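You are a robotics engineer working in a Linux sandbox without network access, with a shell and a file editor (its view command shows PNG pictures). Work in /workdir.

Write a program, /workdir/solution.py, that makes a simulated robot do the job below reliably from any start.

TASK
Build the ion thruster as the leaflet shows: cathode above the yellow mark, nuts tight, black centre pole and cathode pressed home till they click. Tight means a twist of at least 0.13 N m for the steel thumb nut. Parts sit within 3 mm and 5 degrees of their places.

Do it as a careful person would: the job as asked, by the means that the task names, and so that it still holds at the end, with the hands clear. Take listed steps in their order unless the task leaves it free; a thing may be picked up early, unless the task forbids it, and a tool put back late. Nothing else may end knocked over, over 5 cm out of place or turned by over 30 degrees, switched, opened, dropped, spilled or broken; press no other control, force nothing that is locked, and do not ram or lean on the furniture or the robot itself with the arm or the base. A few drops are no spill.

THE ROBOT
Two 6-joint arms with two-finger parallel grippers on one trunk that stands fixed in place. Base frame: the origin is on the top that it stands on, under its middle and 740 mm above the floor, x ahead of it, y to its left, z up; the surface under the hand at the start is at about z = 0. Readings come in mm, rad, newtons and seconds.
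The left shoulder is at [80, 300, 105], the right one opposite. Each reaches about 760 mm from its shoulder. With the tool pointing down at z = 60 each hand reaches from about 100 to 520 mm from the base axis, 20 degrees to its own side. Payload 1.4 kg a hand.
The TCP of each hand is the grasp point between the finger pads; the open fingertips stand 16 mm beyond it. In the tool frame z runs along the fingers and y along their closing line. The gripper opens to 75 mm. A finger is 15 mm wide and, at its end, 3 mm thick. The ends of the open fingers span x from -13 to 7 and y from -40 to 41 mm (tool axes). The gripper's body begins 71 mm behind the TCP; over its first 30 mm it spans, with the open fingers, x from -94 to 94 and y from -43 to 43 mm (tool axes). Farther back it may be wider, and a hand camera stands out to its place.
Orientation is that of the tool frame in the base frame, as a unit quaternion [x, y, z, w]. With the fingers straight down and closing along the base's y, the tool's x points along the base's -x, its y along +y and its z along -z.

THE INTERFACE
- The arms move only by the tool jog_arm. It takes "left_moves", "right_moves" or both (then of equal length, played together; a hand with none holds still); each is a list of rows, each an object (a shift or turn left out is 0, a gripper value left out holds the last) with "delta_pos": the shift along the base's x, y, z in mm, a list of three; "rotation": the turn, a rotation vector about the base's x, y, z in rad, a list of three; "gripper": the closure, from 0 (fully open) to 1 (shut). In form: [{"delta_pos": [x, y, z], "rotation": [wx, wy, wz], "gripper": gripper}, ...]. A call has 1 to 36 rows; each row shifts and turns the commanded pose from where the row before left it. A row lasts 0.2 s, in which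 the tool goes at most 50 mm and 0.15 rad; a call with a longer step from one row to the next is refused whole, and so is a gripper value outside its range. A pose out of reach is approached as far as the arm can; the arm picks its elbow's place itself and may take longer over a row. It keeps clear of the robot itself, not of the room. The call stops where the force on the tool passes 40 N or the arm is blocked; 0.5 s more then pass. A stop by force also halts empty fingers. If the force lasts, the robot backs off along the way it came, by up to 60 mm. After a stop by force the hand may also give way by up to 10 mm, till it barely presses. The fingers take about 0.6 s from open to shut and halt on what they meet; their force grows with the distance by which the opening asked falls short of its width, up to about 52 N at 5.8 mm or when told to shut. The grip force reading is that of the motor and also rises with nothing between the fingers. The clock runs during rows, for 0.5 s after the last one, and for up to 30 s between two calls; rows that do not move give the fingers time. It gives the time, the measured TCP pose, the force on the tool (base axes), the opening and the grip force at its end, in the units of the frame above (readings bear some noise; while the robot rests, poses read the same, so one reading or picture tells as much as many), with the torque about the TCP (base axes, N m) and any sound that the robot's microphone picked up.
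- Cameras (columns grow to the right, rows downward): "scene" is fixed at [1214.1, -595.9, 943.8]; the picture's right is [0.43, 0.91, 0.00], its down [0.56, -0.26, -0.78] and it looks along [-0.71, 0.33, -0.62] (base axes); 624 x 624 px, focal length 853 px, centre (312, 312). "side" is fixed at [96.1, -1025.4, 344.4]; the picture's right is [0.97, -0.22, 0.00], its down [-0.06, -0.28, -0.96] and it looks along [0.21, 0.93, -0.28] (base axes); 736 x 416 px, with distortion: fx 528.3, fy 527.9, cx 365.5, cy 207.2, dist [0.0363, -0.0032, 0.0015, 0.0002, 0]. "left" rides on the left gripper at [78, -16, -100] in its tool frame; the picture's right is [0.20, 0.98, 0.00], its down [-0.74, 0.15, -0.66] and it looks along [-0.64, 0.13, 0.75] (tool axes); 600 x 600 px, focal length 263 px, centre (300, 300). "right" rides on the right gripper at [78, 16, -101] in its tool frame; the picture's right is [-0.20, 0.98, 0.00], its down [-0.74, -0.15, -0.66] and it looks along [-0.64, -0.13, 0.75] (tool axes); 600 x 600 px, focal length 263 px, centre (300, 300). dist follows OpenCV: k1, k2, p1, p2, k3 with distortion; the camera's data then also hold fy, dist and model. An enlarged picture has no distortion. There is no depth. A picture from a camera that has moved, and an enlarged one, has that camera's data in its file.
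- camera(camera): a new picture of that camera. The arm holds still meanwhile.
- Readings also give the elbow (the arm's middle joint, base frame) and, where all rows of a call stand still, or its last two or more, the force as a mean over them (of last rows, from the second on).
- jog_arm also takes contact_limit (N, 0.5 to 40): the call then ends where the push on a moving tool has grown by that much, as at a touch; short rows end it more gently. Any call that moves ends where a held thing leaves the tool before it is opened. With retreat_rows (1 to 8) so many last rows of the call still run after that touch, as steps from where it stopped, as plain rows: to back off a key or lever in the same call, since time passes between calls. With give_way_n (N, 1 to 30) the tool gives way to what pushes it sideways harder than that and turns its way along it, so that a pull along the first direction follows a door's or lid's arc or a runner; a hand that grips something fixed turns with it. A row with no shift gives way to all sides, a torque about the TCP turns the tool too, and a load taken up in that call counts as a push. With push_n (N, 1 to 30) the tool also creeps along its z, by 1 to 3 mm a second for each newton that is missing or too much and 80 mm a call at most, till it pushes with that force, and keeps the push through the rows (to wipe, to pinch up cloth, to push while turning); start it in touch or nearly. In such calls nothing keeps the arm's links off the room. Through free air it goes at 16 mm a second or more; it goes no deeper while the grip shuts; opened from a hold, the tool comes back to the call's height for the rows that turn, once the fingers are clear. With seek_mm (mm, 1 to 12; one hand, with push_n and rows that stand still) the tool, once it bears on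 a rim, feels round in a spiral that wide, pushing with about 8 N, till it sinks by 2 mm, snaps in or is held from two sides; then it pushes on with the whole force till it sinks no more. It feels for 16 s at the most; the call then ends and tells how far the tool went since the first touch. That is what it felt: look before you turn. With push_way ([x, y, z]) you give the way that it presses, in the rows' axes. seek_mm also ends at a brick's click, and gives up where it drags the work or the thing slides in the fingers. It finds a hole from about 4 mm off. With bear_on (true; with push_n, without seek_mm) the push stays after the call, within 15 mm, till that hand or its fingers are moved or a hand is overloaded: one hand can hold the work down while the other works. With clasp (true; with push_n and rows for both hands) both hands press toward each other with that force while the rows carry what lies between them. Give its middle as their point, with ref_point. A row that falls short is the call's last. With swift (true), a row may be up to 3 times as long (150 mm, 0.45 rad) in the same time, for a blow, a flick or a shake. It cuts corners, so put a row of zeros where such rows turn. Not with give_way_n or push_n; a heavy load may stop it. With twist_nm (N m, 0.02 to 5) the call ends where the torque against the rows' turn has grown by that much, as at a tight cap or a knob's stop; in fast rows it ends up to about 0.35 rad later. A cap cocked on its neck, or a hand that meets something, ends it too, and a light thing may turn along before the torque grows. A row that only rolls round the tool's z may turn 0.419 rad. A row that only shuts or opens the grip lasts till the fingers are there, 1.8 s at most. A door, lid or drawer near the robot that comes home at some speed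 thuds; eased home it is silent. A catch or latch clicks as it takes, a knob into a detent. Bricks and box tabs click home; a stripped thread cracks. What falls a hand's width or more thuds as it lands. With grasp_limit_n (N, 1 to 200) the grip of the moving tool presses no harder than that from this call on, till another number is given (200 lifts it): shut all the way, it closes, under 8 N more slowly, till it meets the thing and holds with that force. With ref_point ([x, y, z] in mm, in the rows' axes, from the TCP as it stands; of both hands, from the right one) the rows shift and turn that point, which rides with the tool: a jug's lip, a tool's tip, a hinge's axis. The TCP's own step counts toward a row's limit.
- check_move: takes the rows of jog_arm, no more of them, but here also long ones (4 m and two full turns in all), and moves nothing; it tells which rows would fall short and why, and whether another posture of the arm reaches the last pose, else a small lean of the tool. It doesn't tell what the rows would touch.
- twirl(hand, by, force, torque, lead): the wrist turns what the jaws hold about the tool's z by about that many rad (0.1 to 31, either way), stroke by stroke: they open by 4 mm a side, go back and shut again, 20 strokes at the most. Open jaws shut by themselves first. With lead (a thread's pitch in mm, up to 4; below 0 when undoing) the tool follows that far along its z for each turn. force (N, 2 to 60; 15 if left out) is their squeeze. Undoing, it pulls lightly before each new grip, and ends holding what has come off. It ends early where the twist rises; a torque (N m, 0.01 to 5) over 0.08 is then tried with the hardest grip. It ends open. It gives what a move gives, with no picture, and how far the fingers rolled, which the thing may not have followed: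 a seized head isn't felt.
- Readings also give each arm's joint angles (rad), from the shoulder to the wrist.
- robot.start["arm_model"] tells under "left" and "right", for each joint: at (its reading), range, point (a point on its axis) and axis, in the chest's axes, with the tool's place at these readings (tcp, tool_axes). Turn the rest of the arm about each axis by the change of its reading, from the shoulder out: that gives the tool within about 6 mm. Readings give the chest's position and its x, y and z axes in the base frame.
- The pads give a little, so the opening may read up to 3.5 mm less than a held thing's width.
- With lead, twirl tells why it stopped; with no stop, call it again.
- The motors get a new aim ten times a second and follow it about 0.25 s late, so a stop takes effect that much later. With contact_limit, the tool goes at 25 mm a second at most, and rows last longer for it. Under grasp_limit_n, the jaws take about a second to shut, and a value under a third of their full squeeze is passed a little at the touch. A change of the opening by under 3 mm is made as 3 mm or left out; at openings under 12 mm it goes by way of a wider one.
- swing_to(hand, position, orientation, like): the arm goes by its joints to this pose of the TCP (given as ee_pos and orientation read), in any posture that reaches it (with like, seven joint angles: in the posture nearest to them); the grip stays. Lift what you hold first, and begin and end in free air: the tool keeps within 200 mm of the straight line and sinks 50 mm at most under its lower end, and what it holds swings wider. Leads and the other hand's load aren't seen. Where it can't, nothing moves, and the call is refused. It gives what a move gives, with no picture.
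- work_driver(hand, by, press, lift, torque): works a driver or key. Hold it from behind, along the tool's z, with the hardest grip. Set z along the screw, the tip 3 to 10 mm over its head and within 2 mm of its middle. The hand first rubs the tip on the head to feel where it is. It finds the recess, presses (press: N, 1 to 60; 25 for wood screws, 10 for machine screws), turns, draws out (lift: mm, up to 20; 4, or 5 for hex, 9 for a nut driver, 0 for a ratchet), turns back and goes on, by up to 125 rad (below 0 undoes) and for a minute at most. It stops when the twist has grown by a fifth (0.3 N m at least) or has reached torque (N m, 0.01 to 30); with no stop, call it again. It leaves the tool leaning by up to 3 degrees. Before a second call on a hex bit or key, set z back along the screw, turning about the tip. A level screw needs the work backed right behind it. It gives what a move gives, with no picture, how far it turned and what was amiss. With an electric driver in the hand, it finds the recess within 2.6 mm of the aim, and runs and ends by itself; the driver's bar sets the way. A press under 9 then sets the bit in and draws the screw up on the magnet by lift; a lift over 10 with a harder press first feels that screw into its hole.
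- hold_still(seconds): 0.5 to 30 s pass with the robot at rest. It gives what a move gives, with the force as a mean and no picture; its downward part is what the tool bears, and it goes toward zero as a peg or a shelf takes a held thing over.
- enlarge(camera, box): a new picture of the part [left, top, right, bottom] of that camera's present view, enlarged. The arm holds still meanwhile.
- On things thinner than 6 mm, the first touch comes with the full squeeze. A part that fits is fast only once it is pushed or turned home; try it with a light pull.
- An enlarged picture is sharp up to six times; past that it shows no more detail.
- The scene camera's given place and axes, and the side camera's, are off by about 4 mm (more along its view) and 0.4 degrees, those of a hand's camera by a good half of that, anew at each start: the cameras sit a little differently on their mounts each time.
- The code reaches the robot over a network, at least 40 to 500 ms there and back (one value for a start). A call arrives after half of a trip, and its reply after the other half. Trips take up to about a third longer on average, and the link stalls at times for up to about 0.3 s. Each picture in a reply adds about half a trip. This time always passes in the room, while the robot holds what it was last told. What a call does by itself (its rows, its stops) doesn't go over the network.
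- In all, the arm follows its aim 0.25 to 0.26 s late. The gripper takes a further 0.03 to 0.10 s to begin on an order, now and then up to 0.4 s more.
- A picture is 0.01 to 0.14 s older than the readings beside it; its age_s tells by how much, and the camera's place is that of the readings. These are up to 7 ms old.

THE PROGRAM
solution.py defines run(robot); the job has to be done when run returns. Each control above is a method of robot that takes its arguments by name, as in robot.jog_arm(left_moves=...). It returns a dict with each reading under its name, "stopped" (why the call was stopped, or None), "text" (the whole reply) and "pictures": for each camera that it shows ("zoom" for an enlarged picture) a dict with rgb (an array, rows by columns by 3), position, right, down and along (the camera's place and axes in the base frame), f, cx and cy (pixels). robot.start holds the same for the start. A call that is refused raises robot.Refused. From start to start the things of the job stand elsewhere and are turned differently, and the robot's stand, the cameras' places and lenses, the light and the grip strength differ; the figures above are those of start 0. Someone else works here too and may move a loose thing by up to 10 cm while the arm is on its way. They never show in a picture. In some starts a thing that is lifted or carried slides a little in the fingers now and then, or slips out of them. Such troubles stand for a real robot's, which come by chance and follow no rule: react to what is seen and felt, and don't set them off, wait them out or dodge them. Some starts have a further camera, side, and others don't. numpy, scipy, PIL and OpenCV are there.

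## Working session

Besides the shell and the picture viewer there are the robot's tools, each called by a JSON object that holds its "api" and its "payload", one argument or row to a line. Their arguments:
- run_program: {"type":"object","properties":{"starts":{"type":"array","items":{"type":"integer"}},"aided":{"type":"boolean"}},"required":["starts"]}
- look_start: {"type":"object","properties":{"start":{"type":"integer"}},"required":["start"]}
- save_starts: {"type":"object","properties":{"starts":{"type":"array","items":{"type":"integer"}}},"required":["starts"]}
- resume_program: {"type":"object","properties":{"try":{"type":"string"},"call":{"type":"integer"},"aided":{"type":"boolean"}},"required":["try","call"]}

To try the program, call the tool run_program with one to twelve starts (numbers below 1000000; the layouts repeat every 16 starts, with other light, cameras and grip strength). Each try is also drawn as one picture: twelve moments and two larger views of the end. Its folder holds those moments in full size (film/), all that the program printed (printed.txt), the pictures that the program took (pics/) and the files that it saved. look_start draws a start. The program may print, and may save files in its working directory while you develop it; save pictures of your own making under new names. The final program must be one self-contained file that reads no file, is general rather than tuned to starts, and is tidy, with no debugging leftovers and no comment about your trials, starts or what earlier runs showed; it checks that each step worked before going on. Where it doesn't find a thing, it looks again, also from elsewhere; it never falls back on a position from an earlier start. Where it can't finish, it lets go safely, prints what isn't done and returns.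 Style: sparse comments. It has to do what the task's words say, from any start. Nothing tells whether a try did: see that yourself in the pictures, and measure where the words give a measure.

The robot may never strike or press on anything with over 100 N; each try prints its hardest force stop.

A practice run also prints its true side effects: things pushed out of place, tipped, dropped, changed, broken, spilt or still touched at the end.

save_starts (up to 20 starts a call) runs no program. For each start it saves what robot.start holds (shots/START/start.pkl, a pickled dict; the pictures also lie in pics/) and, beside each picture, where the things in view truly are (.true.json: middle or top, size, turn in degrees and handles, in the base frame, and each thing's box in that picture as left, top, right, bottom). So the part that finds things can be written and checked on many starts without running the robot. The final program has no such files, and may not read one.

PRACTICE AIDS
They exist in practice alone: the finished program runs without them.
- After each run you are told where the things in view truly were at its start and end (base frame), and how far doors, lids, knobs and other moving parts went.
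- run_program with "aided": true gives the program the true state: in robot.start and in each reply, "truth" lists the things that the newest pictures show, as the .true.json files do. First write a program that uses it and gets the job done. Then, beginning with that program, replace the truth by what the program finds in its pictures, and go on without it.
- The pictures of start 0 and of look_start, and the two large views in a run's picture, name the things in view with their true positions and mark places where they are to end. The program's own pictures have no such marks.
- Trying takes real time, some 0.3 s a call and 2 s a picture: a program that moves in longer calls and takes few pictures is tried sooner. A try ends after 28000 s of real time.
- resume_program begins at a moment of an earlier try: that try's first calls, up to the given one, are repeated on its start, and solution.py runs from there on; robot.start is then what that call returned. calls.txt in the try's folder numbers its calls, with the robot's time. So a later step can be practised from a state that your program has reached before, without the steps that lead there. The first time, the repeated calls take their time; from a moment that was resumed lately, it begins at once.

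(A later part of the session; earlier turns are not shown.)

```bash
cd /workdir; wc -l src/*; cat src/h_building.py
```

```text
  265 src/a_geometry.py
  131 src/b_shapes.py
  208 src/c_vision.py
  217 src/d_arm.py
  217 src/e_finding.py
  206 src/f_world.py
  168 src/g_planning.py
  476 src/h_building.py
 1888 total
# ---------------------------------------------------------------- handling

PARKED = (-55, 220)  # degrees toward the other arm, and radius
ROUND = ((30, 280), (0, 300), (25, 150), (60, 220), (-20, 200), PARKED)
OVER, RELAY = STUD_TOP + 9, 0.7


class Seat:
    """Where a part belongs, on the fixture or on the part of the kind on.

    Above that, the part's foot enters at mouth, is let go at drop and stays at proud till it is pressed or turned home.
    """

    def __init__(self, kind, place, mouth, drop=0.0, proud=0.0, on=None):
        self.kind, self.local, self.on = kind, shift(*place), on
        self.mouth, self.drop, self.proud = mouth, drop, proud
        self.part, self.clicked = None, False

    def pose(self, world):
        return world.origin() @ next((p.pose for p in world.built if p.kind is self.on), np.eye(4)) @ self.local

    def site(self, world):
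        pose = shift(0, 0, self.drop) @ self.pose(world)
        return Site(world, self.kind, pose, max(OVER - pose[2, 3], self.mouth - self.drop + 9), (4.0,),
                    fussy=0.15 if self.kind is CATHODE else 1.0)


class Handler:
    """Finds, takes and sets down loose parts."""

    def __init__(self, robot):
        self.world = World()
        self.arms = [Arm(robot, side, self.world.belief) for side in ("right", "left")]

    def travel(self, arm, q):
        for other in self.arms:
            if other is not arm and abs(other.q[0] + other.outward * PARKED[0] * DEG) > 0.3:
                self.park(other)
        self.cross(arm, q)

    def cross(self, arm, q):
        load = arm.held and Body(arm.held.shape, arm.hold)
        if not arm.follow(route(self.world, arm, q, load)):
            raise Trouble("the arm was stopped on its way")

    def lookout(self, arm, azimuth, radius):
        postures = overhead(arm, -arm.outward * azimuth * DEG, radius, 165, np.arange(0, 30, 3) * DEG)
        return postures[np.argmax(arm.margin(postures) > 0.08)]

    def park(self, arm):
        self.cross(arm, self.lookout(arm, *PARKED))

    def sight(self, arm):
        """Measures how the arm is off against the thruster, if that is in view."""
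        P = self.world.thruster().points
        view = arm.view(P)
        return view.mean() > 0.5 and self.world.sight_thruster(arm.zoom(P[view], 10))

    def take_bearings(self, arm):
        """Finds the thruster with this arm's camera and learns from three sights of it how the arm is off."""
        world, sights = self.world, 0
        middle = world.thruster().middle
        for q in viewpoints(world, arm, middle, 140) if world.anchored else [self.lookout(arm, *place) for place in ROUND]:
            self.travel(arm, q)
            if sights:
                sights += self.sight(arm)
            elif world.anchored:
                sights += world.find_thruster(arm.zoom(middle[None], 100 + 0.15 * norm(middle - arm.tool[:3, 3])))
            else:
                sights += world.find_thruster(arm.picture())
            if sights == 3:
                break
        return sights > 0

    def survey(self):
        for arm in self.arms:
            self.park(arm)
            calibrate(arm)
        for arm in [arm for arm in self.arms if not self.take_bearings(arm)]:
            self.take_bearings(arm)
        if not self.world.anchored:
            raise Trouble("the fixture was not found")
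        for arm in self.arms[::-1]:
            for place in sorted(ROUND, reverse=True):
                self.travel(arm, self.lookout(arm, *place))
                self.sight(arm)
                self.world.scan(arm.picture())
        self.world.find_furniture()
        self.world.astray = {CATHODE: p.middle for p in self.world.spare(HOLDER)}
        for kind in KINDS:
            self.search(kind, 5)

    def search(self, kind, patience):
        """Looks for the missing parts of a kind where the chance to see one is best, given where none has shown so far."""
        world = self.world
        near = [world.astray.pop(kind)] if kind in world.astray else [b.middle for b in world.trays + [world.thruster()]]
        if world.lacking(kind) <= 0:
            return
        spots = vector(*np.meshgrid(np.arange(0, 700, 20), np.arange(-900, 900, 20)), OVER).reshape(-1, 3)
        spots[:, 2] = world.floor(spots) + min(kind.width, kind.shape.hi[2]) / 2
        chance = sum((1 + (norm((spots - p)[:, :2], axis=1) / 80) ** 2) ** -1.5 for p in near)
        views = [(arm, self.lookout(arm, *place)) for arm in self.arms for place in product(range(-100, 101, 20), range(150, 400, 80))]
        views = [(arm, q) for arm, q in views if clearance(arm, q[None], OPENING, world.easels + MOUNTS) > 9]
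        odds = np.array([arm.view(spots, q, world.things()) * (1.9 - norm(spots - arm.lens.eye, axis=1) / 250).clip(0, 0.85)
                         for arm, q in views])
        for _ in range(patience):
            best = np.argmax(odds @ chance)
            (arm, q), here, odds[best] = views[best], odds[best].copy(), 0
            self.travel(arm, q)
            arm.open(OPENING)
            self.sight(arm)
            world.scan(arm.picture())
            while world.lacking(kind) > 0 and (here * chance).max() > 0.15 * (odds * chance).max():
                middle = spots[np.argmax(here * chance)]
                tile = (np.abs(spots - middle) < [85, 85, 7]).all(1) & (here > 0)
                pic = arm.zoom(spots[tile], kind.shape.radius + 10)
                world.adopt(pic, kind, tumbled_guesses(pic, kind, middle[2], 12))
                chance[tile] *= 1 - here[tile]
                here[tile] = 0
            if world.lacking(kind) <= 0:
                return

    def locate(self, kind):
        """The loose parts of that kind, the nearest to the thruster first."""
        world = self.world
        if kind in world.astray or not world.spare(kind):
            self.search(kind, 4 if world.spare(kind) else 10)
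        if not world.spare(kind):
            raise Trouble(f"no {kind.name} was found")
        return sorted(world.spare(kind), key=lambda p: norm(p.middle - world.origin()[:3, 3]))

    def site(self, part):
        world = self.world
        rest = world.rested(part)[0]
        on_top = part.middle[2] > DECK and np.abs(apply(inv(world.origin()), part.middle)[:2]).max() < 60
        rise = max(RISE, OVER - part.points[:, 2].min()) if on_top else RISE
        return Site(world, part.kind, rest if abs(part.pose[2, 3] - rest[2, 3]) < 4 else part.pose, rise, without=[part])

    def rests(self, part):
        """Sites on the bare bench at which a part may be set down to be gripped anew."""
        world, kind = self.world, part.kind
        room = 75 if kind is PLATE else 55
        taker, giver = (min(self.arms, key=lambda a: norm(a.base[:3, 3] - p)) for p in (part.middle, world.origin()[:3, 3]))
        spots = sorted(world.map.bare(room - 5), key=lambda s: sum((norm(a.base[:3, 3] - s) - 300) ** 2 for a in (taker, giver)))
        chosen, obstacles = [], world.things(part) + MOUNTS
        for s in spots:
            if len(chosen) < 4 and s[0] > 140 and all(norm(s - c) > 50 for c in chosen):
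                chosen += [s] * all(b.clearance(s[None], 80) > room for b in obstacles)
        tilts = [92] if kind is CATHODE else [0] if part.upright or kind is PLATE else [0, 92]
        turns = [yaw(a * DEG) @ pitch(tilt * DEG) @ shift(*-kind.shape.middle)
                 for tilt in tilts for a in range(0, 360, 45 if tilt or kind is PLATE else 360)]
        return [Site(world, kind, shift(s[0], s[1], -lowest(T, kind.shape.corners)) @ T, without=[part]) for T in turns for s in chosen]

    def plan(self, part, goal):
        """The best way to take the part to the goal, or to a rest from where it gets there more safely."""
        start, grips = self.site(part), grips_of(part.kind, not part.upright)
        best, target = serve(self.arms, grips, [start, goal]), goal
        limit = best.cost if best else np.inf
        taking = limit > 1.3 and serve(self.arms, grips, [start])
        for rest in self.rests(part) if taking else ():
            second = serve(self.arms, grips, [rest, goal], limit - RELAY - taking.cost)
            first = second and serve(self.arms, grips, [start, rest], limit - RELAY - second.cost)
            if first:
                best, target, limit = first, rest, first.cost + second.cost + RELAY
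        return best and Option(limit, arm=best.arm, above=best.stance.above, part=part, goal=target, grips=grips)

    def descend(self, arm, stance):
        """Brings the open hand to above the stance."""
        if np.abs(lifted(arm, stance.above, self.world.safe_height()) - arm.q).max() > 0.08:
            self.travel(arm, stance.above)
        arm.open(stance.gap)
        if not arm.follow(between([arm.q, stance.above])[1:]):
            raise Trouble("the arm was stopped on its way down")

    def grasp(self, arm, part, grip, stance):
        world = self.world
        part.pose = stance.pose
        self.descend(arm, stance)
        if not world.inspect(arm, part, 2.5):
            world.forget(part)
            raise Trouble(f"the {part.kind.name} is not where it was")
        arm.move(shift(0, 0, RISE - 5) @ part.pose @ grip, shift(0, 0, 7) @ part.pose @ grip, contact_limit=12)
        if not world.inspect(arm, part, 1.5):
            raise Trouble(f"the {part.kind.name} is not between the fingers")
        arm.move(part.pose @ grip, contact_limit=12)
        arm.shut()
        if not -4.5 < arm.gap - part.kind.width < 1.5:
            raise Trouble(f"the {part.kind.name} was not gripped")
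        world.loose.remove(part)
        hold = inv(arm.tool) @ part.pose
        arm.held, arm.hold = part, shift(0, -(hold @ grip)[1, 3], 0) @ hold
        arm.move(shift(0, 0, RISE) @ arm.tool)

    def stance(self, arm, site):
        grip = inv(arm.hold)
        bounds = site.bounds(arm, grip[None])[0] + 0.2 * np.abs(arm.joints(site.poses @ grip)[:, 5] - arm.q[5]).clip(0, 1)
        stance = site.stance(arm, grip, bounds)
        if not stance:
            raise Trouble(f"the {site.kind.name} can't be put there as it is held")
        return stance

    def bring(self, arm, site_of):
        """Carries the held part to above a site and measures how it sits in the fingers."""
        stance = self.stance(arm, site_of())
        for _ in range(2):
            self.travel(arm, stance.above)
            self.sight(arm)
            self.world.check_hold(arm, arm.zoom(apply(arm.tool @ arm.hold, arm.held.shape.points), 14), 3.0)
            stance, first = self.stance(arm, site_of()), stance
            if np.abs(stance.above - first.above).max() < 0.15:
                break
        return stance

    def let_go(self, arm, gap, rise=RISE):
        arm.open(gap)
        arm.move(shift(0, 0, rise) @ arm.tool)

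    def set_down(self, arm, site):
        part, stance = arm.held, self.bring(arm, lambda: site)
        arm.follow(between([arm.q, stance.above])[1:])
        arm.move(shift(0, 0, 8) @ stance.tool, contact_limit=12)
        arm.move(shift(0, 0, -3) @ stance.tool, step=2, within=5, contact_limit=6)
        part.pose = stance.pose
        self.world.loose.append(part)
        self.let_go(arm, stance.gap)

    def put_aside(self, arm):
        grip = inv(arm.hold)[None]
        sites = [Site(self.world, arm.held.kind, pose) for pose in self.rests(arm.held)]
        site = next((s for s in sites if serve([arm], grip, [s])), None)
        if not site:
            raise Trouble(f"there is no place to put the {arm.held.kind.name} down")
        self.set_down(arm, site)

    def fetch(self, seat):
        """Returns the arm that now holds a part for the seat."""
        world = self.world
        for _ in range(8):
            goal = seat.site(world)
            plan = next(filter(None, (self.plan(part, goal) for part in self.locate(seat.kind))), None)
            if not plan:
                raise Trouble(f"the {seat.kind.name} can't be reached")
            arm, part = plan.arm, plan.part
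            self.travel(arm, plan.above)
            world.scan(arm.picture())
            if part not in world.loose:
                continue
            way = serve([arm], plan.grips, [self.site(part), plan.goal])
            if way:
                self.grasp(arm, part, way.grip, way.stance)
                if plan.goal is goal:
                    return arm
                self.set_down(arm, plan.goal)
        raise Trouble(f"the {seat.kind.name} could not be taken")


# ---------------------------------------------------------------- assembly

SEATS = [Seat(SMALL_COIL, (0, 0, DECK), 44),
         Seat(CHANNEL, (0, 0, DECK), 40),
         Seat(RING, (0, 0, 4), 44, 36.5, on=CHANNEL),
         Seat(POLE, (0, 0, POST_TOP), 8, 1.5, 1.5),
         *(Seat(LARGE_COIL, (*p, DECK), 44) for p in POSTS),
         Seat(PLATE, (0, 0, POST_TOP), 18),
         *(Seat(NUT, (*p, PLATE_TOP), 14, 5, 4) for p in POSTS),
         Seat(CATHODE, (BORE_X, 0, 8), 16, 2, 1.5, on=PLATE)]
TIGHT, TWIST = 0.13, 0.2


class Fitting:
    """Puts the part that an arm holds into its seat."""

    def __init__(self, world, arm, seat, stance):
        self.world, self.arm, self.seat, self.part = world, arm, seat, arm.held
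        self.spin = frame((inv(seat.pose(world)) @ stance.pose)[:3, :3])

    def tool(self, height):
        return self.seat.pose(self.world) @ shift(0, 0, height) @ self.spin @ inv(self.arm.hold)

    @property
    def miss(self):
        return offset(inv(self.seat.pose(self.world) @ self.spin) @ self.arm.tool @ self.arm.hold)

    def look(self):
        arm = self.arm
        P = apply(arm.tool @ arm.hold, self.part.shape.points)
        pic = arm.zoom(np.vstack([P, P - 10 * UP]), 25)
        return self.world.sight_thruster(pic) & self.world.check_hold(arm, pic, 1.0)

    def line_up(self):
        """The joints stick in small moves, so each correction is made on a way down."""
        for patience in range(5):
            self.arm.move(self.tool(self.seat.mouth + 9), self.tool(self.seat.mouth + 2.5), contact_limit=12)
            if self.look() and norm(self.miss[:2]) < 0.7 + 0.1 * patience and norm(self.miss[3:]) < 1.2 * DEG:
                return

    def insert(self):
        arm, seat = self.arm, self.seat
        for _ in range(3):
            self.line_up()
            arm.move(self.tool(seat.mouth - 6), step=2, within=8, contact_limit=8)
            if self.miss[2] > seat.mouth - 4:
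                arm.jog([{}] * 2, push_n=6, push_way=[0, 0, -1], seek_mm=4)
            if self.miss[2] < seat.mouth - 4:
                arm.move(self.tool(seat.drop - 0.5), step=5, within=5, contact_limit=8)
            if self.miss[2] < seat.drop + 2.5:
                return
        raise Trouble(f"the {seat.kind.name} does not go in")


def longest_run(good):
    """The indices of the longest stretch of a ring of flags that are all set."""
    ring = np.roll(np.arange(len(good)), -np.argmin(good))
    return max((run[1:] for run in np.split(ring, np.nonzero(~good[ring])[0][1:])), key=len)


class Wrench:
    """The arm and grip that turn a nut farthest in one stroke."""
    GAP, HEIGHT = NUT.width + 8, 2.0

    def __init__(self, world, arms, seat):
        self.world, self.seat = world, seat
        site = Site(world, NUT, seat.pose(world) @ shift(0, 0, self.HEIGHT), 25, (4.0,), [seat.part])
        choices = [(arm, grip, abs(lean)) for arm in arms for grip, lean in zip(grips_of(NUT), LEANS) if abs(lean) < 50 * DEG]
        postures = [arm.joints(site.poses @ grip) for arm, grip, _ in choices]
        reached = [choice[0].margin(q) > 0.07 for choice, q in zip(choices, postures)]

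        def cost(i, good):
            return 24 / max(len(longest_run(good)) - 1, 0.01) + choices[i][2]

        def exact(i, limit):
            arm, grip, _ = choices[i]
            good = np.array([ok and clearance(arm, q[None], self.GAP, site.obstacles) > 1.5 for ok, q in zip(reached[i], postures[i])])
            run = longest_run(good)
            entry = site.stance(arm, grip, np.where(np.isin(np.arange(len(good)), run), site.bounds(arm, grip[None])[0], np.inf))
            return entry and Option(cost(i, good), arm=arm, grip=grip, run=run, entry=entry)

        best = cheapest(np.array([cost(i, good) for i, good in enumerate(reached)]), exact, 10)
        if not best:
            raise Trouble("a nut can't be turned")
        self.arm, self.grip, self.entry = best.arm, best.grip, best.entry
        self.end = best.run[0] * SPIN
        self.start = self.end + (len(best.run) - 1) * SPIN

    def turn_of(self, tool):
        middle = (self.start + self.end) / 2
        return middle + heading((inv(self.seat.pose(self.world) @ yaw(middle)) @ tool @ inv(self.grip))[:, 0])

    def swing(self, to, sink=0.0, **options):
        """Turns the hand about the stud; tells how far it went."""
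        start = self.turn_of(self.arm.tool)
        share = np.linspace(0, 1, 2 + int(abs(to - start) / 0.28))[1:]
        turns = shift(0, 0, self.HEIGHT - sink * share) @ yaw(start + (to - start) * share)
        self.arm.move(*(self.seat.pose(self.world) @ turns @ self.grip), **options)
        return start - self.turn_of(self.arm.tool)

    def stroke(self, length=np.inf, swift=True):
        """Turns the nut on; tells how far, and whether the twist rose."""
        arm = self.arm
        end = max(self.end, self.start - length)
        self.swing(self.start, swift=True)
        arm.shut()
        if abs(arm.gap - NUT.width + 1) > 3:
            raise Trouble("the nut is not between the fingers")
        turned = self.swing(end, 1.2, within=np.inf, twist_nm=TWIST, swift=swift)
        hard = "torque grew" in (arm.reply["stopped"] or "") or arm.twist > TIGHT + 0.05
        arm.open(self.GAP)
        return turned, hard


class Builder(Handler):
    def examine(self, arm, seat):
        """How high above its seat a part shows there; None if it doesn't."""
        world, part = self.world, seat.part
        pic = arm.zoom(Body(seat.kind.shape, seat.pose(world)).points, 30)
        world.sight_thruster(pic)
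        body = Body(seat.kind.shape, world.origin() @ part.pose)
        found = fit(pic, body, spread([0.5, 0.5, 1.5], 0.5), world.blockers(arm, part))
        if found.score < 0.5:
            return None
        off = offset(inv(seat.pose(world)) @ found.pose)
        if seat.kind in (CHANNEL, PLATE):
            part.pose = seat.local @ shift(*off[:2], 0) @ yaw(off[5])
        return off[2]

    def mount(self, seat):
        world = self.world
        arm = self.fetch(seat)
        part = arm.held
        try:
            stance = self.bring(arm, lambda: seat.site(world))
            arm.follow(between([arm.q, stance.above])[1:])
            arm.heard.clear()
            Fitting(world, arm, seat, stance).insert()
            self.let_go(arm, stance.gap)
        except Lost:
            if norm((part.pose - seat.pose(world))[:2, 3]) > 8:
                raise
            self.let_go(arm, seat.kind.width + 8)
        part.pose = inv(world.origin()) @ seat.pose(world) @ shift(0, 0, seat.proud)
        seat.part, seat.clicked = part, "snap" in arm.heard
        world.built.append(part)
        height = self.examine(arm, seat)
        if height is None or height > seat.proud + 2.5:
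            world.built.remove(part)
            world.astray[part.kind] = seat.pose(world)[:3, 3]
            raise Trouble(f"the {part.kind.name} is not in its place")

    def press(self, seat):
        world, kind = self.world, seat.kind
        site = Site(world, kind, seat.pose(world) @ shift(0, 0, seat.proud), 22, (-kind.width / 2,), [seat.part], 1.0)
        way = serve(self.arms, pokes_at(kind), [site])
        if not way:
            raise Trouble(f"the {kind.name} can't be reached from above")
        arm, poke = way.arm, inv(site.poses[0]) @ way.stance.tool
        self.descend(arm, way.stance)
        for height in (12, 3):
            self.sight(arm)
            arm.move(seat.pose(world) @ shift(0, 0, seat.proud + height) @ poke, contact_limit=10)
        arm.heard.clear()
        for force in (14, 23, 30):
            arm.jog([{}] * 8, push_n=force, push_way=[0, 0, -1])
            seat.clicked |= "snap" in arm.heard
            if seat.clicked:
                break
        arm.move(shift(0, 0, 22) @ way.stance.tool)
        if not seat.clicked:
            raise Trouble(f"the {kind.name} did not click")
        seat.part.pose = inv(world.origin()) @ seat.pose(world)

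    def tighten(self, seat):
        wrench = Wrench(self.world, self.arms, seat)
        arm, entry = wrench.arm, wrench.entry
        self.descend(arm, entry)
        self.sight(arm)
        arm.move(shift(0, 0, 10) @ entry.tool, entry.tool, contact_limit=10)
        total, tight = 0.0, False
        try:
            while not tight and total < 8 * 2 * np.pi:
                turned, hard = wrench.stroke()
                total += max(turned, 1.0)
                tight = hard and wrench.stroke(0.8, False)[1]
        finally:
            arm.open(wrench.GAP)
            wrench.swing(wrench.turn_of(entry.tool), swift=True)
            arm.move(shift(0, 0, 25) @ entry.tool)
        seat.part.pose = seat.local
        height = self.examine(arm, seat)
        if not tight or height is None or height > 1.8:
            raise Trouble("a nut is not tight")

    def recover(self):
        """Frees the hands after a step that went wrong."""
        for arm in self.arms:
            arm.rise(self.world.safe_height())
            if arm.held:
                self.put_aside(arm)

    def persist(self, step, *args):
        for left in reversed(range(6)):
            try:
                return step(*args)
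            except Trouble as trouble:
                if isinstance(trouble, Lost):
                    self.world.forget(trouble.part)
                if not left or "was found" in str(trouble):
                    raise
                self.recover()

    def steps(self):
        for seat in SEATS:
            yield self.mount, seat
            if seat.kind in (POLE, CATHODE):
                yield self.press, seat
            if seat.kind is NUT:
                yield self.tighten, seat
```

```bash
cd /workdir; cat src/f_world.py src/g_planning.py
```

```text
# ---------------------------------------------------------------- what is known of the room

NOISE = spread([0.15, 0.15, 0.2], 0.08)
SURE, LIKELY = 0.75, 0.6  # shares of a part's edges that the picture bears out
STANDING = spread([3, 3, 2], [0.5, 0.5, 4])
LYING = spread(4, [9, 9, 1])
EASEL = Shape([Hull([(x, y, z) for x in (-215, 215) for y, z in ((-102, 0), (-102, 10), (-25, 270), (100, 270), (100, 0))])], grid=40)
MOUNTS = [Body(Shape([Cylinder(52, 0, 110), Cylinder(35, 0, 900)], grid=40), np.eye(4)),
          *(Body(Shape([Cylinder(48, 0, 160), box(-38, 38, -102, 102, 0, 8)], grid=40), shift(60, y, 0)) for y in (300, -300))]


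class World:
    def __init__(self):
        self.belief, self.map = Belief(), BenchMap()
        self.built, self.loose = [], []  # built parts are in the fixture's frame
        self.trays, self.easels, self.anchored = [], [], False
        self.astray = {}  # for a kind, where a part of it went missing

    def origin(self, x=None):
        x = self.belief.x if x is None else x
        return shift(x[..., -3], x[..., -2], 0) @ yaw(x[..., -1])

    def thruster(self, *without):
        return Body(Group([Body(FIXTURE, np.eye(4)), *(p for p in self.built if p not in without)]), self.origin())

    def things(self, *without):
        return [p for p in self.loose if p not in without] + [self.thruster(*without)] * self.anchored + self.easels

    def floor(self, spots):
        """The height of the bench, a tray or the thruster beneath the spots."""
        tops = [(t.pose, 122, TRAY_FLOOR) for t in self.trays] + [(self.origin(), (83, 68), 12), (self.origin(), 49, DECK)]
        tops += [(self.origin(), p.shape.hi[0], PLATE_TOP) for p in self.built if p.kind in (CHANNEL, PLATE)]
        return np.max([z * (np.abs(apply(inv(T), spots)[..., :2]) < size).all(-1) * (spots[..., 2] > z - 5) for T, size, z in tops], 0)

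    def safe_height(self):
        return 20 + max([STUD_TOP] + [p.points[:, 2].max() for p in self.built])

    def blockers(self, arm, *without):
        load = [Body(arm.held.shape, arm.tool @ arm.hold)] if arm.held and arm.held not in without else []
        return self.things(*without) + load

    def measure(self, pic, body, pose_of, free, blockers, least):
        """Fits the body in the picture and learns from a good fit how the arm is off."""
        arm = pic.arm

        def seen(x):
            return inv(arm.tool_at(pic.q, x) @ arm.mount) @ pose_of(x)

        found = fit(arm.posed(pic), body, 2 * (self.belief.doubt(seen) + free) + spread(1, 0.4), blockers)
        if found.score >= least:
            relative = inv(pic.pose) @ found.pose
            self.belief.update(seen, relative, found.info, free + NOISE)
            found.pose = arm.posed(pic).pose @ relative
        return found

    def sight_thruster(self, pic):
        others = [b for b in self.blockers(pic.arm) if not isinstance(b.shape, Group)]
        return self.measure(pic, self.thruster(), self.origin, 0, others, 0.5).score >= 0.5

    def find_thruster(self, pic):
        """Looks for the thruster with an arm, or a thruster, that may be far from where it is believed."""
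        arm, shape = pic.arm, self.thruster().shape
        fits = [fit(arm.posed(pic), Body(shape, T), spread(5, 2.5)) for T in fixture_guesses(pic)]
        for nod, twist in product((-5, 0, 5), (-4, 0, 4)) if self.anchored else ():
            T = pic.tool @ pitch(nod * DEG) @ yaw(twist * DEG) @ inv(pic.tool) @ self.origin()
            fits.append(fit(pic, Body(shape, T), spread(10, 2.5), tries=2))
        best = max(fits, key=lambda f: f.score * (f.count > 200), default=None)
        if not best or best.score < 0.6 or best.count <= 200:
            return False
        if not self.anchored or norm((best.pose - self.origin())[:2, 3]) > 70:
            self.belief.fade(np.arange(-3, 0), 0, np.array([100, 100, 0.5]))
            self.belief.x[-3:] = *best.pose[:2, 3], heading(best.pose[:, 0])
        self.belief.update(lambda x: inv(arm.tool_at(pic.q, x) @ arm.mount) @ self.origin(x), inv(pic.pose) @ best.pose, best.info,
                           spread(2, 0.5))
        self.anchored = True
        return self.sight_thruster(pic)

    def check_hold(self, arm, pic, doubt):
        """Measures how the held part sits in the fingers, between which it may slide and swing."""
        cov = carried(spread([doubt, 0.4, doubt], [0.6, doubt, 0.3 * doubt]), shift(0, 0, -PAD) @ arm.hold)
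        found = fit(pic, Body(arm.held.shape, arm.posed(pic).tool @ arm.hold), cov, self.things())
        if found.score >= 0.5:
            arm.hold = inv(pic.tool) @ found.pose
        return found.score >= 0.5

    def spare(self, kind):
        return [p for p in self.loose if p.kind is kind]

    def lacking(self, kind):
        return kind.count - sum(p.kind is kind for p in self.loose + self.built)

    def forget(self, part):
        self.astray[part.kind] = part.middle
        self.loose = [p for p in self.loose if p is not part]

    def twinned(self, part):
        return any(p is not part and p.kind is part.kind and norm(p.middle - part.middle) < 12 for p in self.loose)

    def clashes(self, part, depth):
        P = part.points
        return self.twinned(part) or any(b.clearance(P, 0) < -depth for b in self.things(part) + MOUNTS)

    def match(self, pic, part, cov, tries=1):
        """The part's fit; it scores nothing where too little of the part shows or its colours are wrong."""
        blockers = self.blockers(pic.arm, part)
        found = fit(pic, part, carried(cov, shift(*-part.shape.middle)), blockers, tries)
        there = Part(part.kind, found.pose)
        if found.score < 0.3 or found.count < 0.45 * len(visible_edges(pic, there, (), False)[0]) or not looks_right(pic, there, blockers):
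            found.score = 0.0
        return found

    def rested(self, part):
        """The nearest pose in which the part rests on the bench or a tray, and how freely it may differ from that."""
        if part.upright:
            return shift(*part.pose[:2, 3], self.floor(part.middle)) @ yaw(heading(part.pose[:, 0])), spread([30, 30, 0.5], [0.4, 0.4, 30])
        low = min(apply(part.pose, part.shape.corners), key=lambda p: p[2])
        return shift(0, 0, self.floor(low) - low[2]) @ part.pose, carried(spread([30, 30, 0.7], 30), frame(part.pose[:3, :3]))

    def close_match(self, pic, part, doubt):
        if part.upright:
            erect = shift(*part.middle) @ yaw(heading(part.pose[:, 0])) @ shift(*-part.shape.middle)
            found = self.match(pic, Part(part.kind, erect), spread(doubt, [1, 1, 4]), 3)
        else:
            found = self.match(pic, part, spread(doubt, [5, 5, 1]), 3)
        return found if found.score > SURE else max(found, self.match(pic, part, spread(doubt, 8), 3), key=lambda f: f.score)

    def inspect(self, arm, part, doubt=4.0):
        """Measures a loose part in an enlarged picture; tells whether it is there and, if it is new, which way round."""
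        pic, kind = arm.zoom(part.points, 3 * doubt + 5), part.kind
        found = self.close_match(pic, part, doubt)
        if part not in self.loose and kind in (CHANNEL, POLE, NUT, CATHODE):
            flipped = self.close_match(pic, Part(kind, found.pose @ kind.flip), doubt)
            other, found = sorted((found, flipped), key=lambda f: f.evidence)
            if other.evidence > 0.75 * found.evidence:
                return False
        if found.score < (0.45 if part in self.loose and not part.upright else LIKELY):
            return False
        if kind.reversible and found.pose[2, 2] < -0.5:
            found = self.close_match(pic, Part(kind, found.pose @ kind.flip), 1.0)
        part.pose, part.range, part.score = found.pose, norm(part.middle - pic.eye), found.score
        rest, free = self.rested(part)
        relative, off = inv(pic.pose) @ part.pose, offset(inv(rest) @ part.pose)
        if self.trays and part.range < 300 and norm(off[:3]) < 5 and norm(off[3:]) < 4 * DEG:
            self.belief.update(lambda x: inv(arm.tool_at(pic.q, x) @ arm.mount) @ rest, relative, found.info, free + NOISE)
            off = offset(inv(rest) @ arm.posed(pic).pose @ relative)
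            part.pose = rest @ nudge(np.linalg.solve(found.info + inv(free), found.info @ off))
        return True

    def recheck(self, pic):
        """Forgets the parts that should show in the picture and don't."""
        for part in list(self.loose):
            far = norm(part.middle - pic.eye)
            P, _ = visible_edges(pic, part, (), False)
            if far > min(330, 1.5 * part.range + 100) or pic.sees(apply(part.pose, P), self.blockers(pic.arm, part)).mean() < 0.8:
                continue
            found = self.match(pic, part, STANDING if part.upright else LYING)
            if found.score > SURE:
                part.pose, part.range = found.pose, far
            if not (found.score > SURE or self.inspect(pic.arm, part)) or self.twinned(part):
                self.forget(part)
            pic.arm.posed(pic)

    def adopt(self, pic, kind, guesses):
        """Adds the guessed parts that the picture and then a close look bear out."""
        fresh = []
        for part in [Part(kind, T) for T in guesses]:
            if norm(part.middle - pic.eye) < 480 and not self.clashes(part, 7):
                found = self.match(pic, part, STANDING if part.pose[2, 2] == 1 else LYING)
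                part.pose, part.score = found.pose, found.score
                fresh += [part] * int(found.score > (0.55 if part.upright else 0.42))
        for part in sorted(fresh, key=lambda p: -p.score)[:kind.count + 1]:
            if (part.score > SURE or self.lacking(kind) > 0) and not self.clashes(part, 7) and self.inspect(pic.arm, part):
                self.loose += [part] * (not self.clashes(part, 3.5))
        pic.arm.posed(pic)

    def scan(self, pic):
        """Brings what is known of the loose parts up to date with the picture; of new ones, it finds those that stand."""
        plans = {}
        self.map.add(pic.arm.posed(pic))
        self.recheck(pic)
        for kind in KINDS:
            if kind.circles and (self.lacking(kind) or self.spare(kind)):
                self.adopt(pic, kind, standing_guesses(pic, plans, kind, self.floor))

    def find_furniture(self):
        middle = self.origin()[:3, 3]
        trays = [self.map.rectangle(colour, 250, 250, middle, 600) for colour in ("blue", "black")]
        self.trays = [Body(TRAY, T) for score, T in trays if score > 0.4]
        score, T = self.map.rectangle("white", 420, 193, middle, 430)
        self.easels = [Body(EASEL, T @ yaw(np.pi * (apply(inv(T), middle)[1] > 0)))] if score > 0.1 else []


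def calibrate(arm):
    """Finds from the fingers where the hand camera really sits."""
    info, pull = inv(spread(3, 0.2)), np.zeros(6)
    for gap in (45, OPENING):
        arm.open(gap)
        edges = finger_outline(arm.gap, arm.mount[:3, 3])
        pic = arm.zoom(apply(arm.tool, edges.outline(None)[0]), 4)
        pic.pose, pic.hand = arm.given_mount, []
        found = fit(pic, Body(edges, np.eye(4)), spread(2, 0.2))
        if found.score > LIKELY:
            info, pull = info + found.info, pull + found.info @ offset(found.pose)
    arm.mount = inv(nudge(np.linalg.solve(info, pull))) @ arm.given_mount


# ---------------------------------------------------------------- planning

SPIN = 10 * DEG
SPINS = yaw(np.arange(36) * SPIN)
LEANS = np.arange(-174, 181, 6) * DEG  # about the closing line; above 0 the camera's side goes down
TUCKED = np.array([-0.25, 1.5, 1.35, 0.0, 0.0])
LINK_RADIUS, RISE, SLACK = 48.0, 30.0, 0.1


@cache
def hand_shape(gap):
    return Group([*gripper(np.eye(4), gap), Body(CAMERA, np.eye(4))])


def lowest(tools, points):
    return (tools[..., 2, :3] @ points.T).min(-1) + tools[..., 2, 3]


def between(stops, step=0.08):
    legs = [np.linspace(a, b, 2 + int(np.abs(b - a).max() / step))[1:] for a, b in zip(stops, stops[1:])]
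    return np.vstack([stops[0], *legs])


def lifted(arm, q, height, load=None):
    """The postures, raised about the shoulder till the hand and its load are above the height."""
    q, points = np.array(q), hand_shape(OPENING).corners
    if load is not None:
        points = np.vstack([points, apply(load.pose, load.shape.corners)])
    for _ in range(4):
        tools = arm.tool_at(q)
        lever = norm(tools[..., :2, 3] - arm.base[:2, 3], axis=-1).clip(150)
        q[..., 1] -= (height - lowest(tools, points)).clip(0) / lever
    return q


def clearance(arm, postures, gap, obstacles):
    """How near the hand and the links come to the bench and the obstacles."""
    tools, least = arm.tool_at(postures), np.inf
    joints = linkage(postures)
    motor = joints[3] + 60 * (yaw(postures[:, 0]) @ pitch(postures[:, 1:4].sum(1) - np.pi))[:, :3, 0]
    links = np.vstack([*np.linspace(joints[1], joints[2], 6), joints[3], motor])
    links = apply(arm.base, links)
    P = np.vstack([apply(T, hand_shape(gap).points) for T in tools])
    lo, hi = P.min(0) - 10, P.max(0) + 10
    for b in obstacles:
        if np.all((b.middle + b.shape.radius > lo) & (b.middle - b.shape.radius < hi)):
            least = min(least, b.clearance(P, 10))
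        if b.shape.hi[2] > 200:
            least = min(least, b.clearance(links, 60) - LINK_RADIUS)
    return min(least, P[:, 2].min(), links[:, 2].min() - LINK_RADIUS)


class Option:
    def __init__(self, cost, **details):
        self.cost = cost
        self.__dict__.update(details)


def cheapest(bounds, exact, limit=np.inf):
    """The best of the options exact(i), of which none costs less than bounds[i]."""
    best = None
    for i in np.argsort(bounds):
        if bounds[i] >= limit - SLACK:
            break
        option = exact(i, limit)
        if option and option.cost < limit:
            best, limit = option, option.cost
    return best


class Site:
    """A pose at which a part is taken or put, by a straight way that is rise long. fussy weighs the tool's slant."""

    def __init__(self, world, kind, pose, rise=RISE, spares=(7.0, 3.5), without=(), fussy=0.0):
        self.kind, self.rise, self.spares, self.fussy, self.height = kind, rise, spares, fussy, world.safe_height()
        self.poses = pose[None] if kind is PLATE else pose @ SPINS
        if kind.reversible and pose[2, 2] < 0.5:
            self.poses = np.vstack([self.poses, self.poses @ kind.flip])
        self.obstacles = world.things(*without) + world.trays + MOUNTS

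    def bounds(self, arm, grips):
        """What the slant and the strain on the joints cost, for each grip and each spin of the part."""
        tools = self.poses @ grips[:, None]
        low, high = arm.joints(tools), arm.joints(shift(0, 0, self.rise) @ tools)
        room, slant = np.minimum(arm.margin(low), arm.margin(high)), angle(tools[..., :3, 2], -UP)
        cost = (1 - room / 0.16).clip(0) ** 2 + 0.15 * np.abs(low[..., 4]) + 0.06 * low[..., 5] ** 2
        cost += 0.15 * slant + self.fussy * (0.5 * slant + 2 * slant ** 2)
        return np.where((room > 0.03) & (lowest(tools, hand_shape(self.kind.width).corners) > 0.5), cost, np.inf)

    def stance(self, arm, grip, bounds, limit=np.inf):
        def exact(i, limit):
            tool = self.poses[i] @ grip
            way = arm.joints(shift(0, 0, np.linspace(0, self.rise, 2 + int(self.rise / 12))) @ tool)
            arc = between([way[-1], lifted(arm, way[-1], self.height)], 0.07)
            options = []
            for extra, spare in zip((0, 0.5), self.spares):
                gap = self.kind.width + 2 * spare
                room = clearance(arm, way[:1], gap, self.obstacles)
                if room > 0.5 and bounds[i] + extra + crowding(room) < limit:
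                    room = min(room, clearance(arm, np.vstack([way[1:], arc[1:]]), gap, self.obstacles))
                    if room > 0.5:
                        options.append(Option(bounds[i] + extra + crowding(room), pose=self.poses[i], tool=tool, above=way[-1], gap=gap))
                        limit = min(limit, options[-1].cost)
            return min(options, key=lambda o: o.cost, default=None)

        return cheapest(bounds, exact, limit)


def crowding(room):
    return max(0.0, 1 - room / 6) ** 2 * 2


@cache
def grips_of(kind, every=False):
    """The poses that the tool may have in the frame of a part that it holds."""
    sides = shift(BORE_X, 0, 0) @ yaw(np.array([90, -90]) * DEG) if kind is PLATE else np.eye(4)[None]
    return np.vstack([side @ shift(0, 0, z) @ pitch(-LEANS) @ DOWN @ shift(0, 0, -PAD)
                      for z in kind.grips[:None if every else 1] for side in sides])


def pokes_at(kind):
    """The same for a push on its top with the lower edge of the shut fingertips."""
    edge = 0.6 + 5 * np.sign(LEANS)
    return shift(0, 0, kind.height) @ pitch(-LEANS) @ DOWN @ shift(-edge, 0, -TIP)


def serve(arms, grips, sites, limit=np.inf):
    """The arm and grip that serve all the sites best, with a stance for each."""
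    tables = [[site.bounds(arm, grips) for site in sites] for arm in arms]
    least = np.array([[t.min(1) for t in table] for table in tables])

    def exact(i, limit):
        (a, k), cost, stances = divmod(i, len(grips)), 0.0, []
        for n, site in enumerate(sites):
            stances.append(site.stance(arms[a], grips[k], tables[a][n][k], limit - cost - least[a, n + 1:, k].sum()))
            if not stances[-1]:
                return None
            cost += stances[-1].cost
        return Option(cost, arm=arms[a], grip=grips[k], stance=stances[0])

    return cheapest(least.sum(1).ravel(), exact, limit)


def route(world, arm, goal, load):
    """Postures from where the arm is to straight above the goal, over everything that stands on the bench."""
    tucks = [np.r_[q[0], TUCKED] for q in (arm.q, goal)]
    for stops in ([arm.q, goal], [arm.q, *tucks, goal]):
        level = lifted(arm, between(stops), world.safe_height(), load)
        if clearance(arm, level[1:], OPENING, world.easels + MOUNTS) > min(8, clearance(arm, level[[0, -1]], OPENING, world.easels + MOUNTS) - 1):
            break
    return np.vstack([between([arm.q, level[0]])[1:], level[1:]])


def overhead(arm, azimuth, radius, height=150.0, lean=0.0):
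    return arm.joints(arm.base @ yaw(azimuth) @ shift(radius, 0, height) @ pitch(-lean) @ DOWN)


def viewpoints(world, arm, spot, nearest=20):
    """Different postures from which the hand camera sees the spot, the nearest first."""
    local, used = apply(inv(arm.base), spot), []
    for back, aside, lean in product(range(nearest, 460, 60), (0, 0.35, -0.35), np.array([0, 10, 20, 30]) * DEG):
        q = overhead(arm, heading(local) + aside, max(150, norm(local[:2]) - back - 150 * np.tan(lean)), world.safe_height() + 30, lean)
        if (arm.margin(q) > 0.08 and all(np.abs(q - u).max() > 0.3 for u in used) and arm.view(spot[None], q).all()
                and clearance(arm, q[None], OPENING, world.easels + MOUNTS) > 9):
            used.append(q)
            yield q
```

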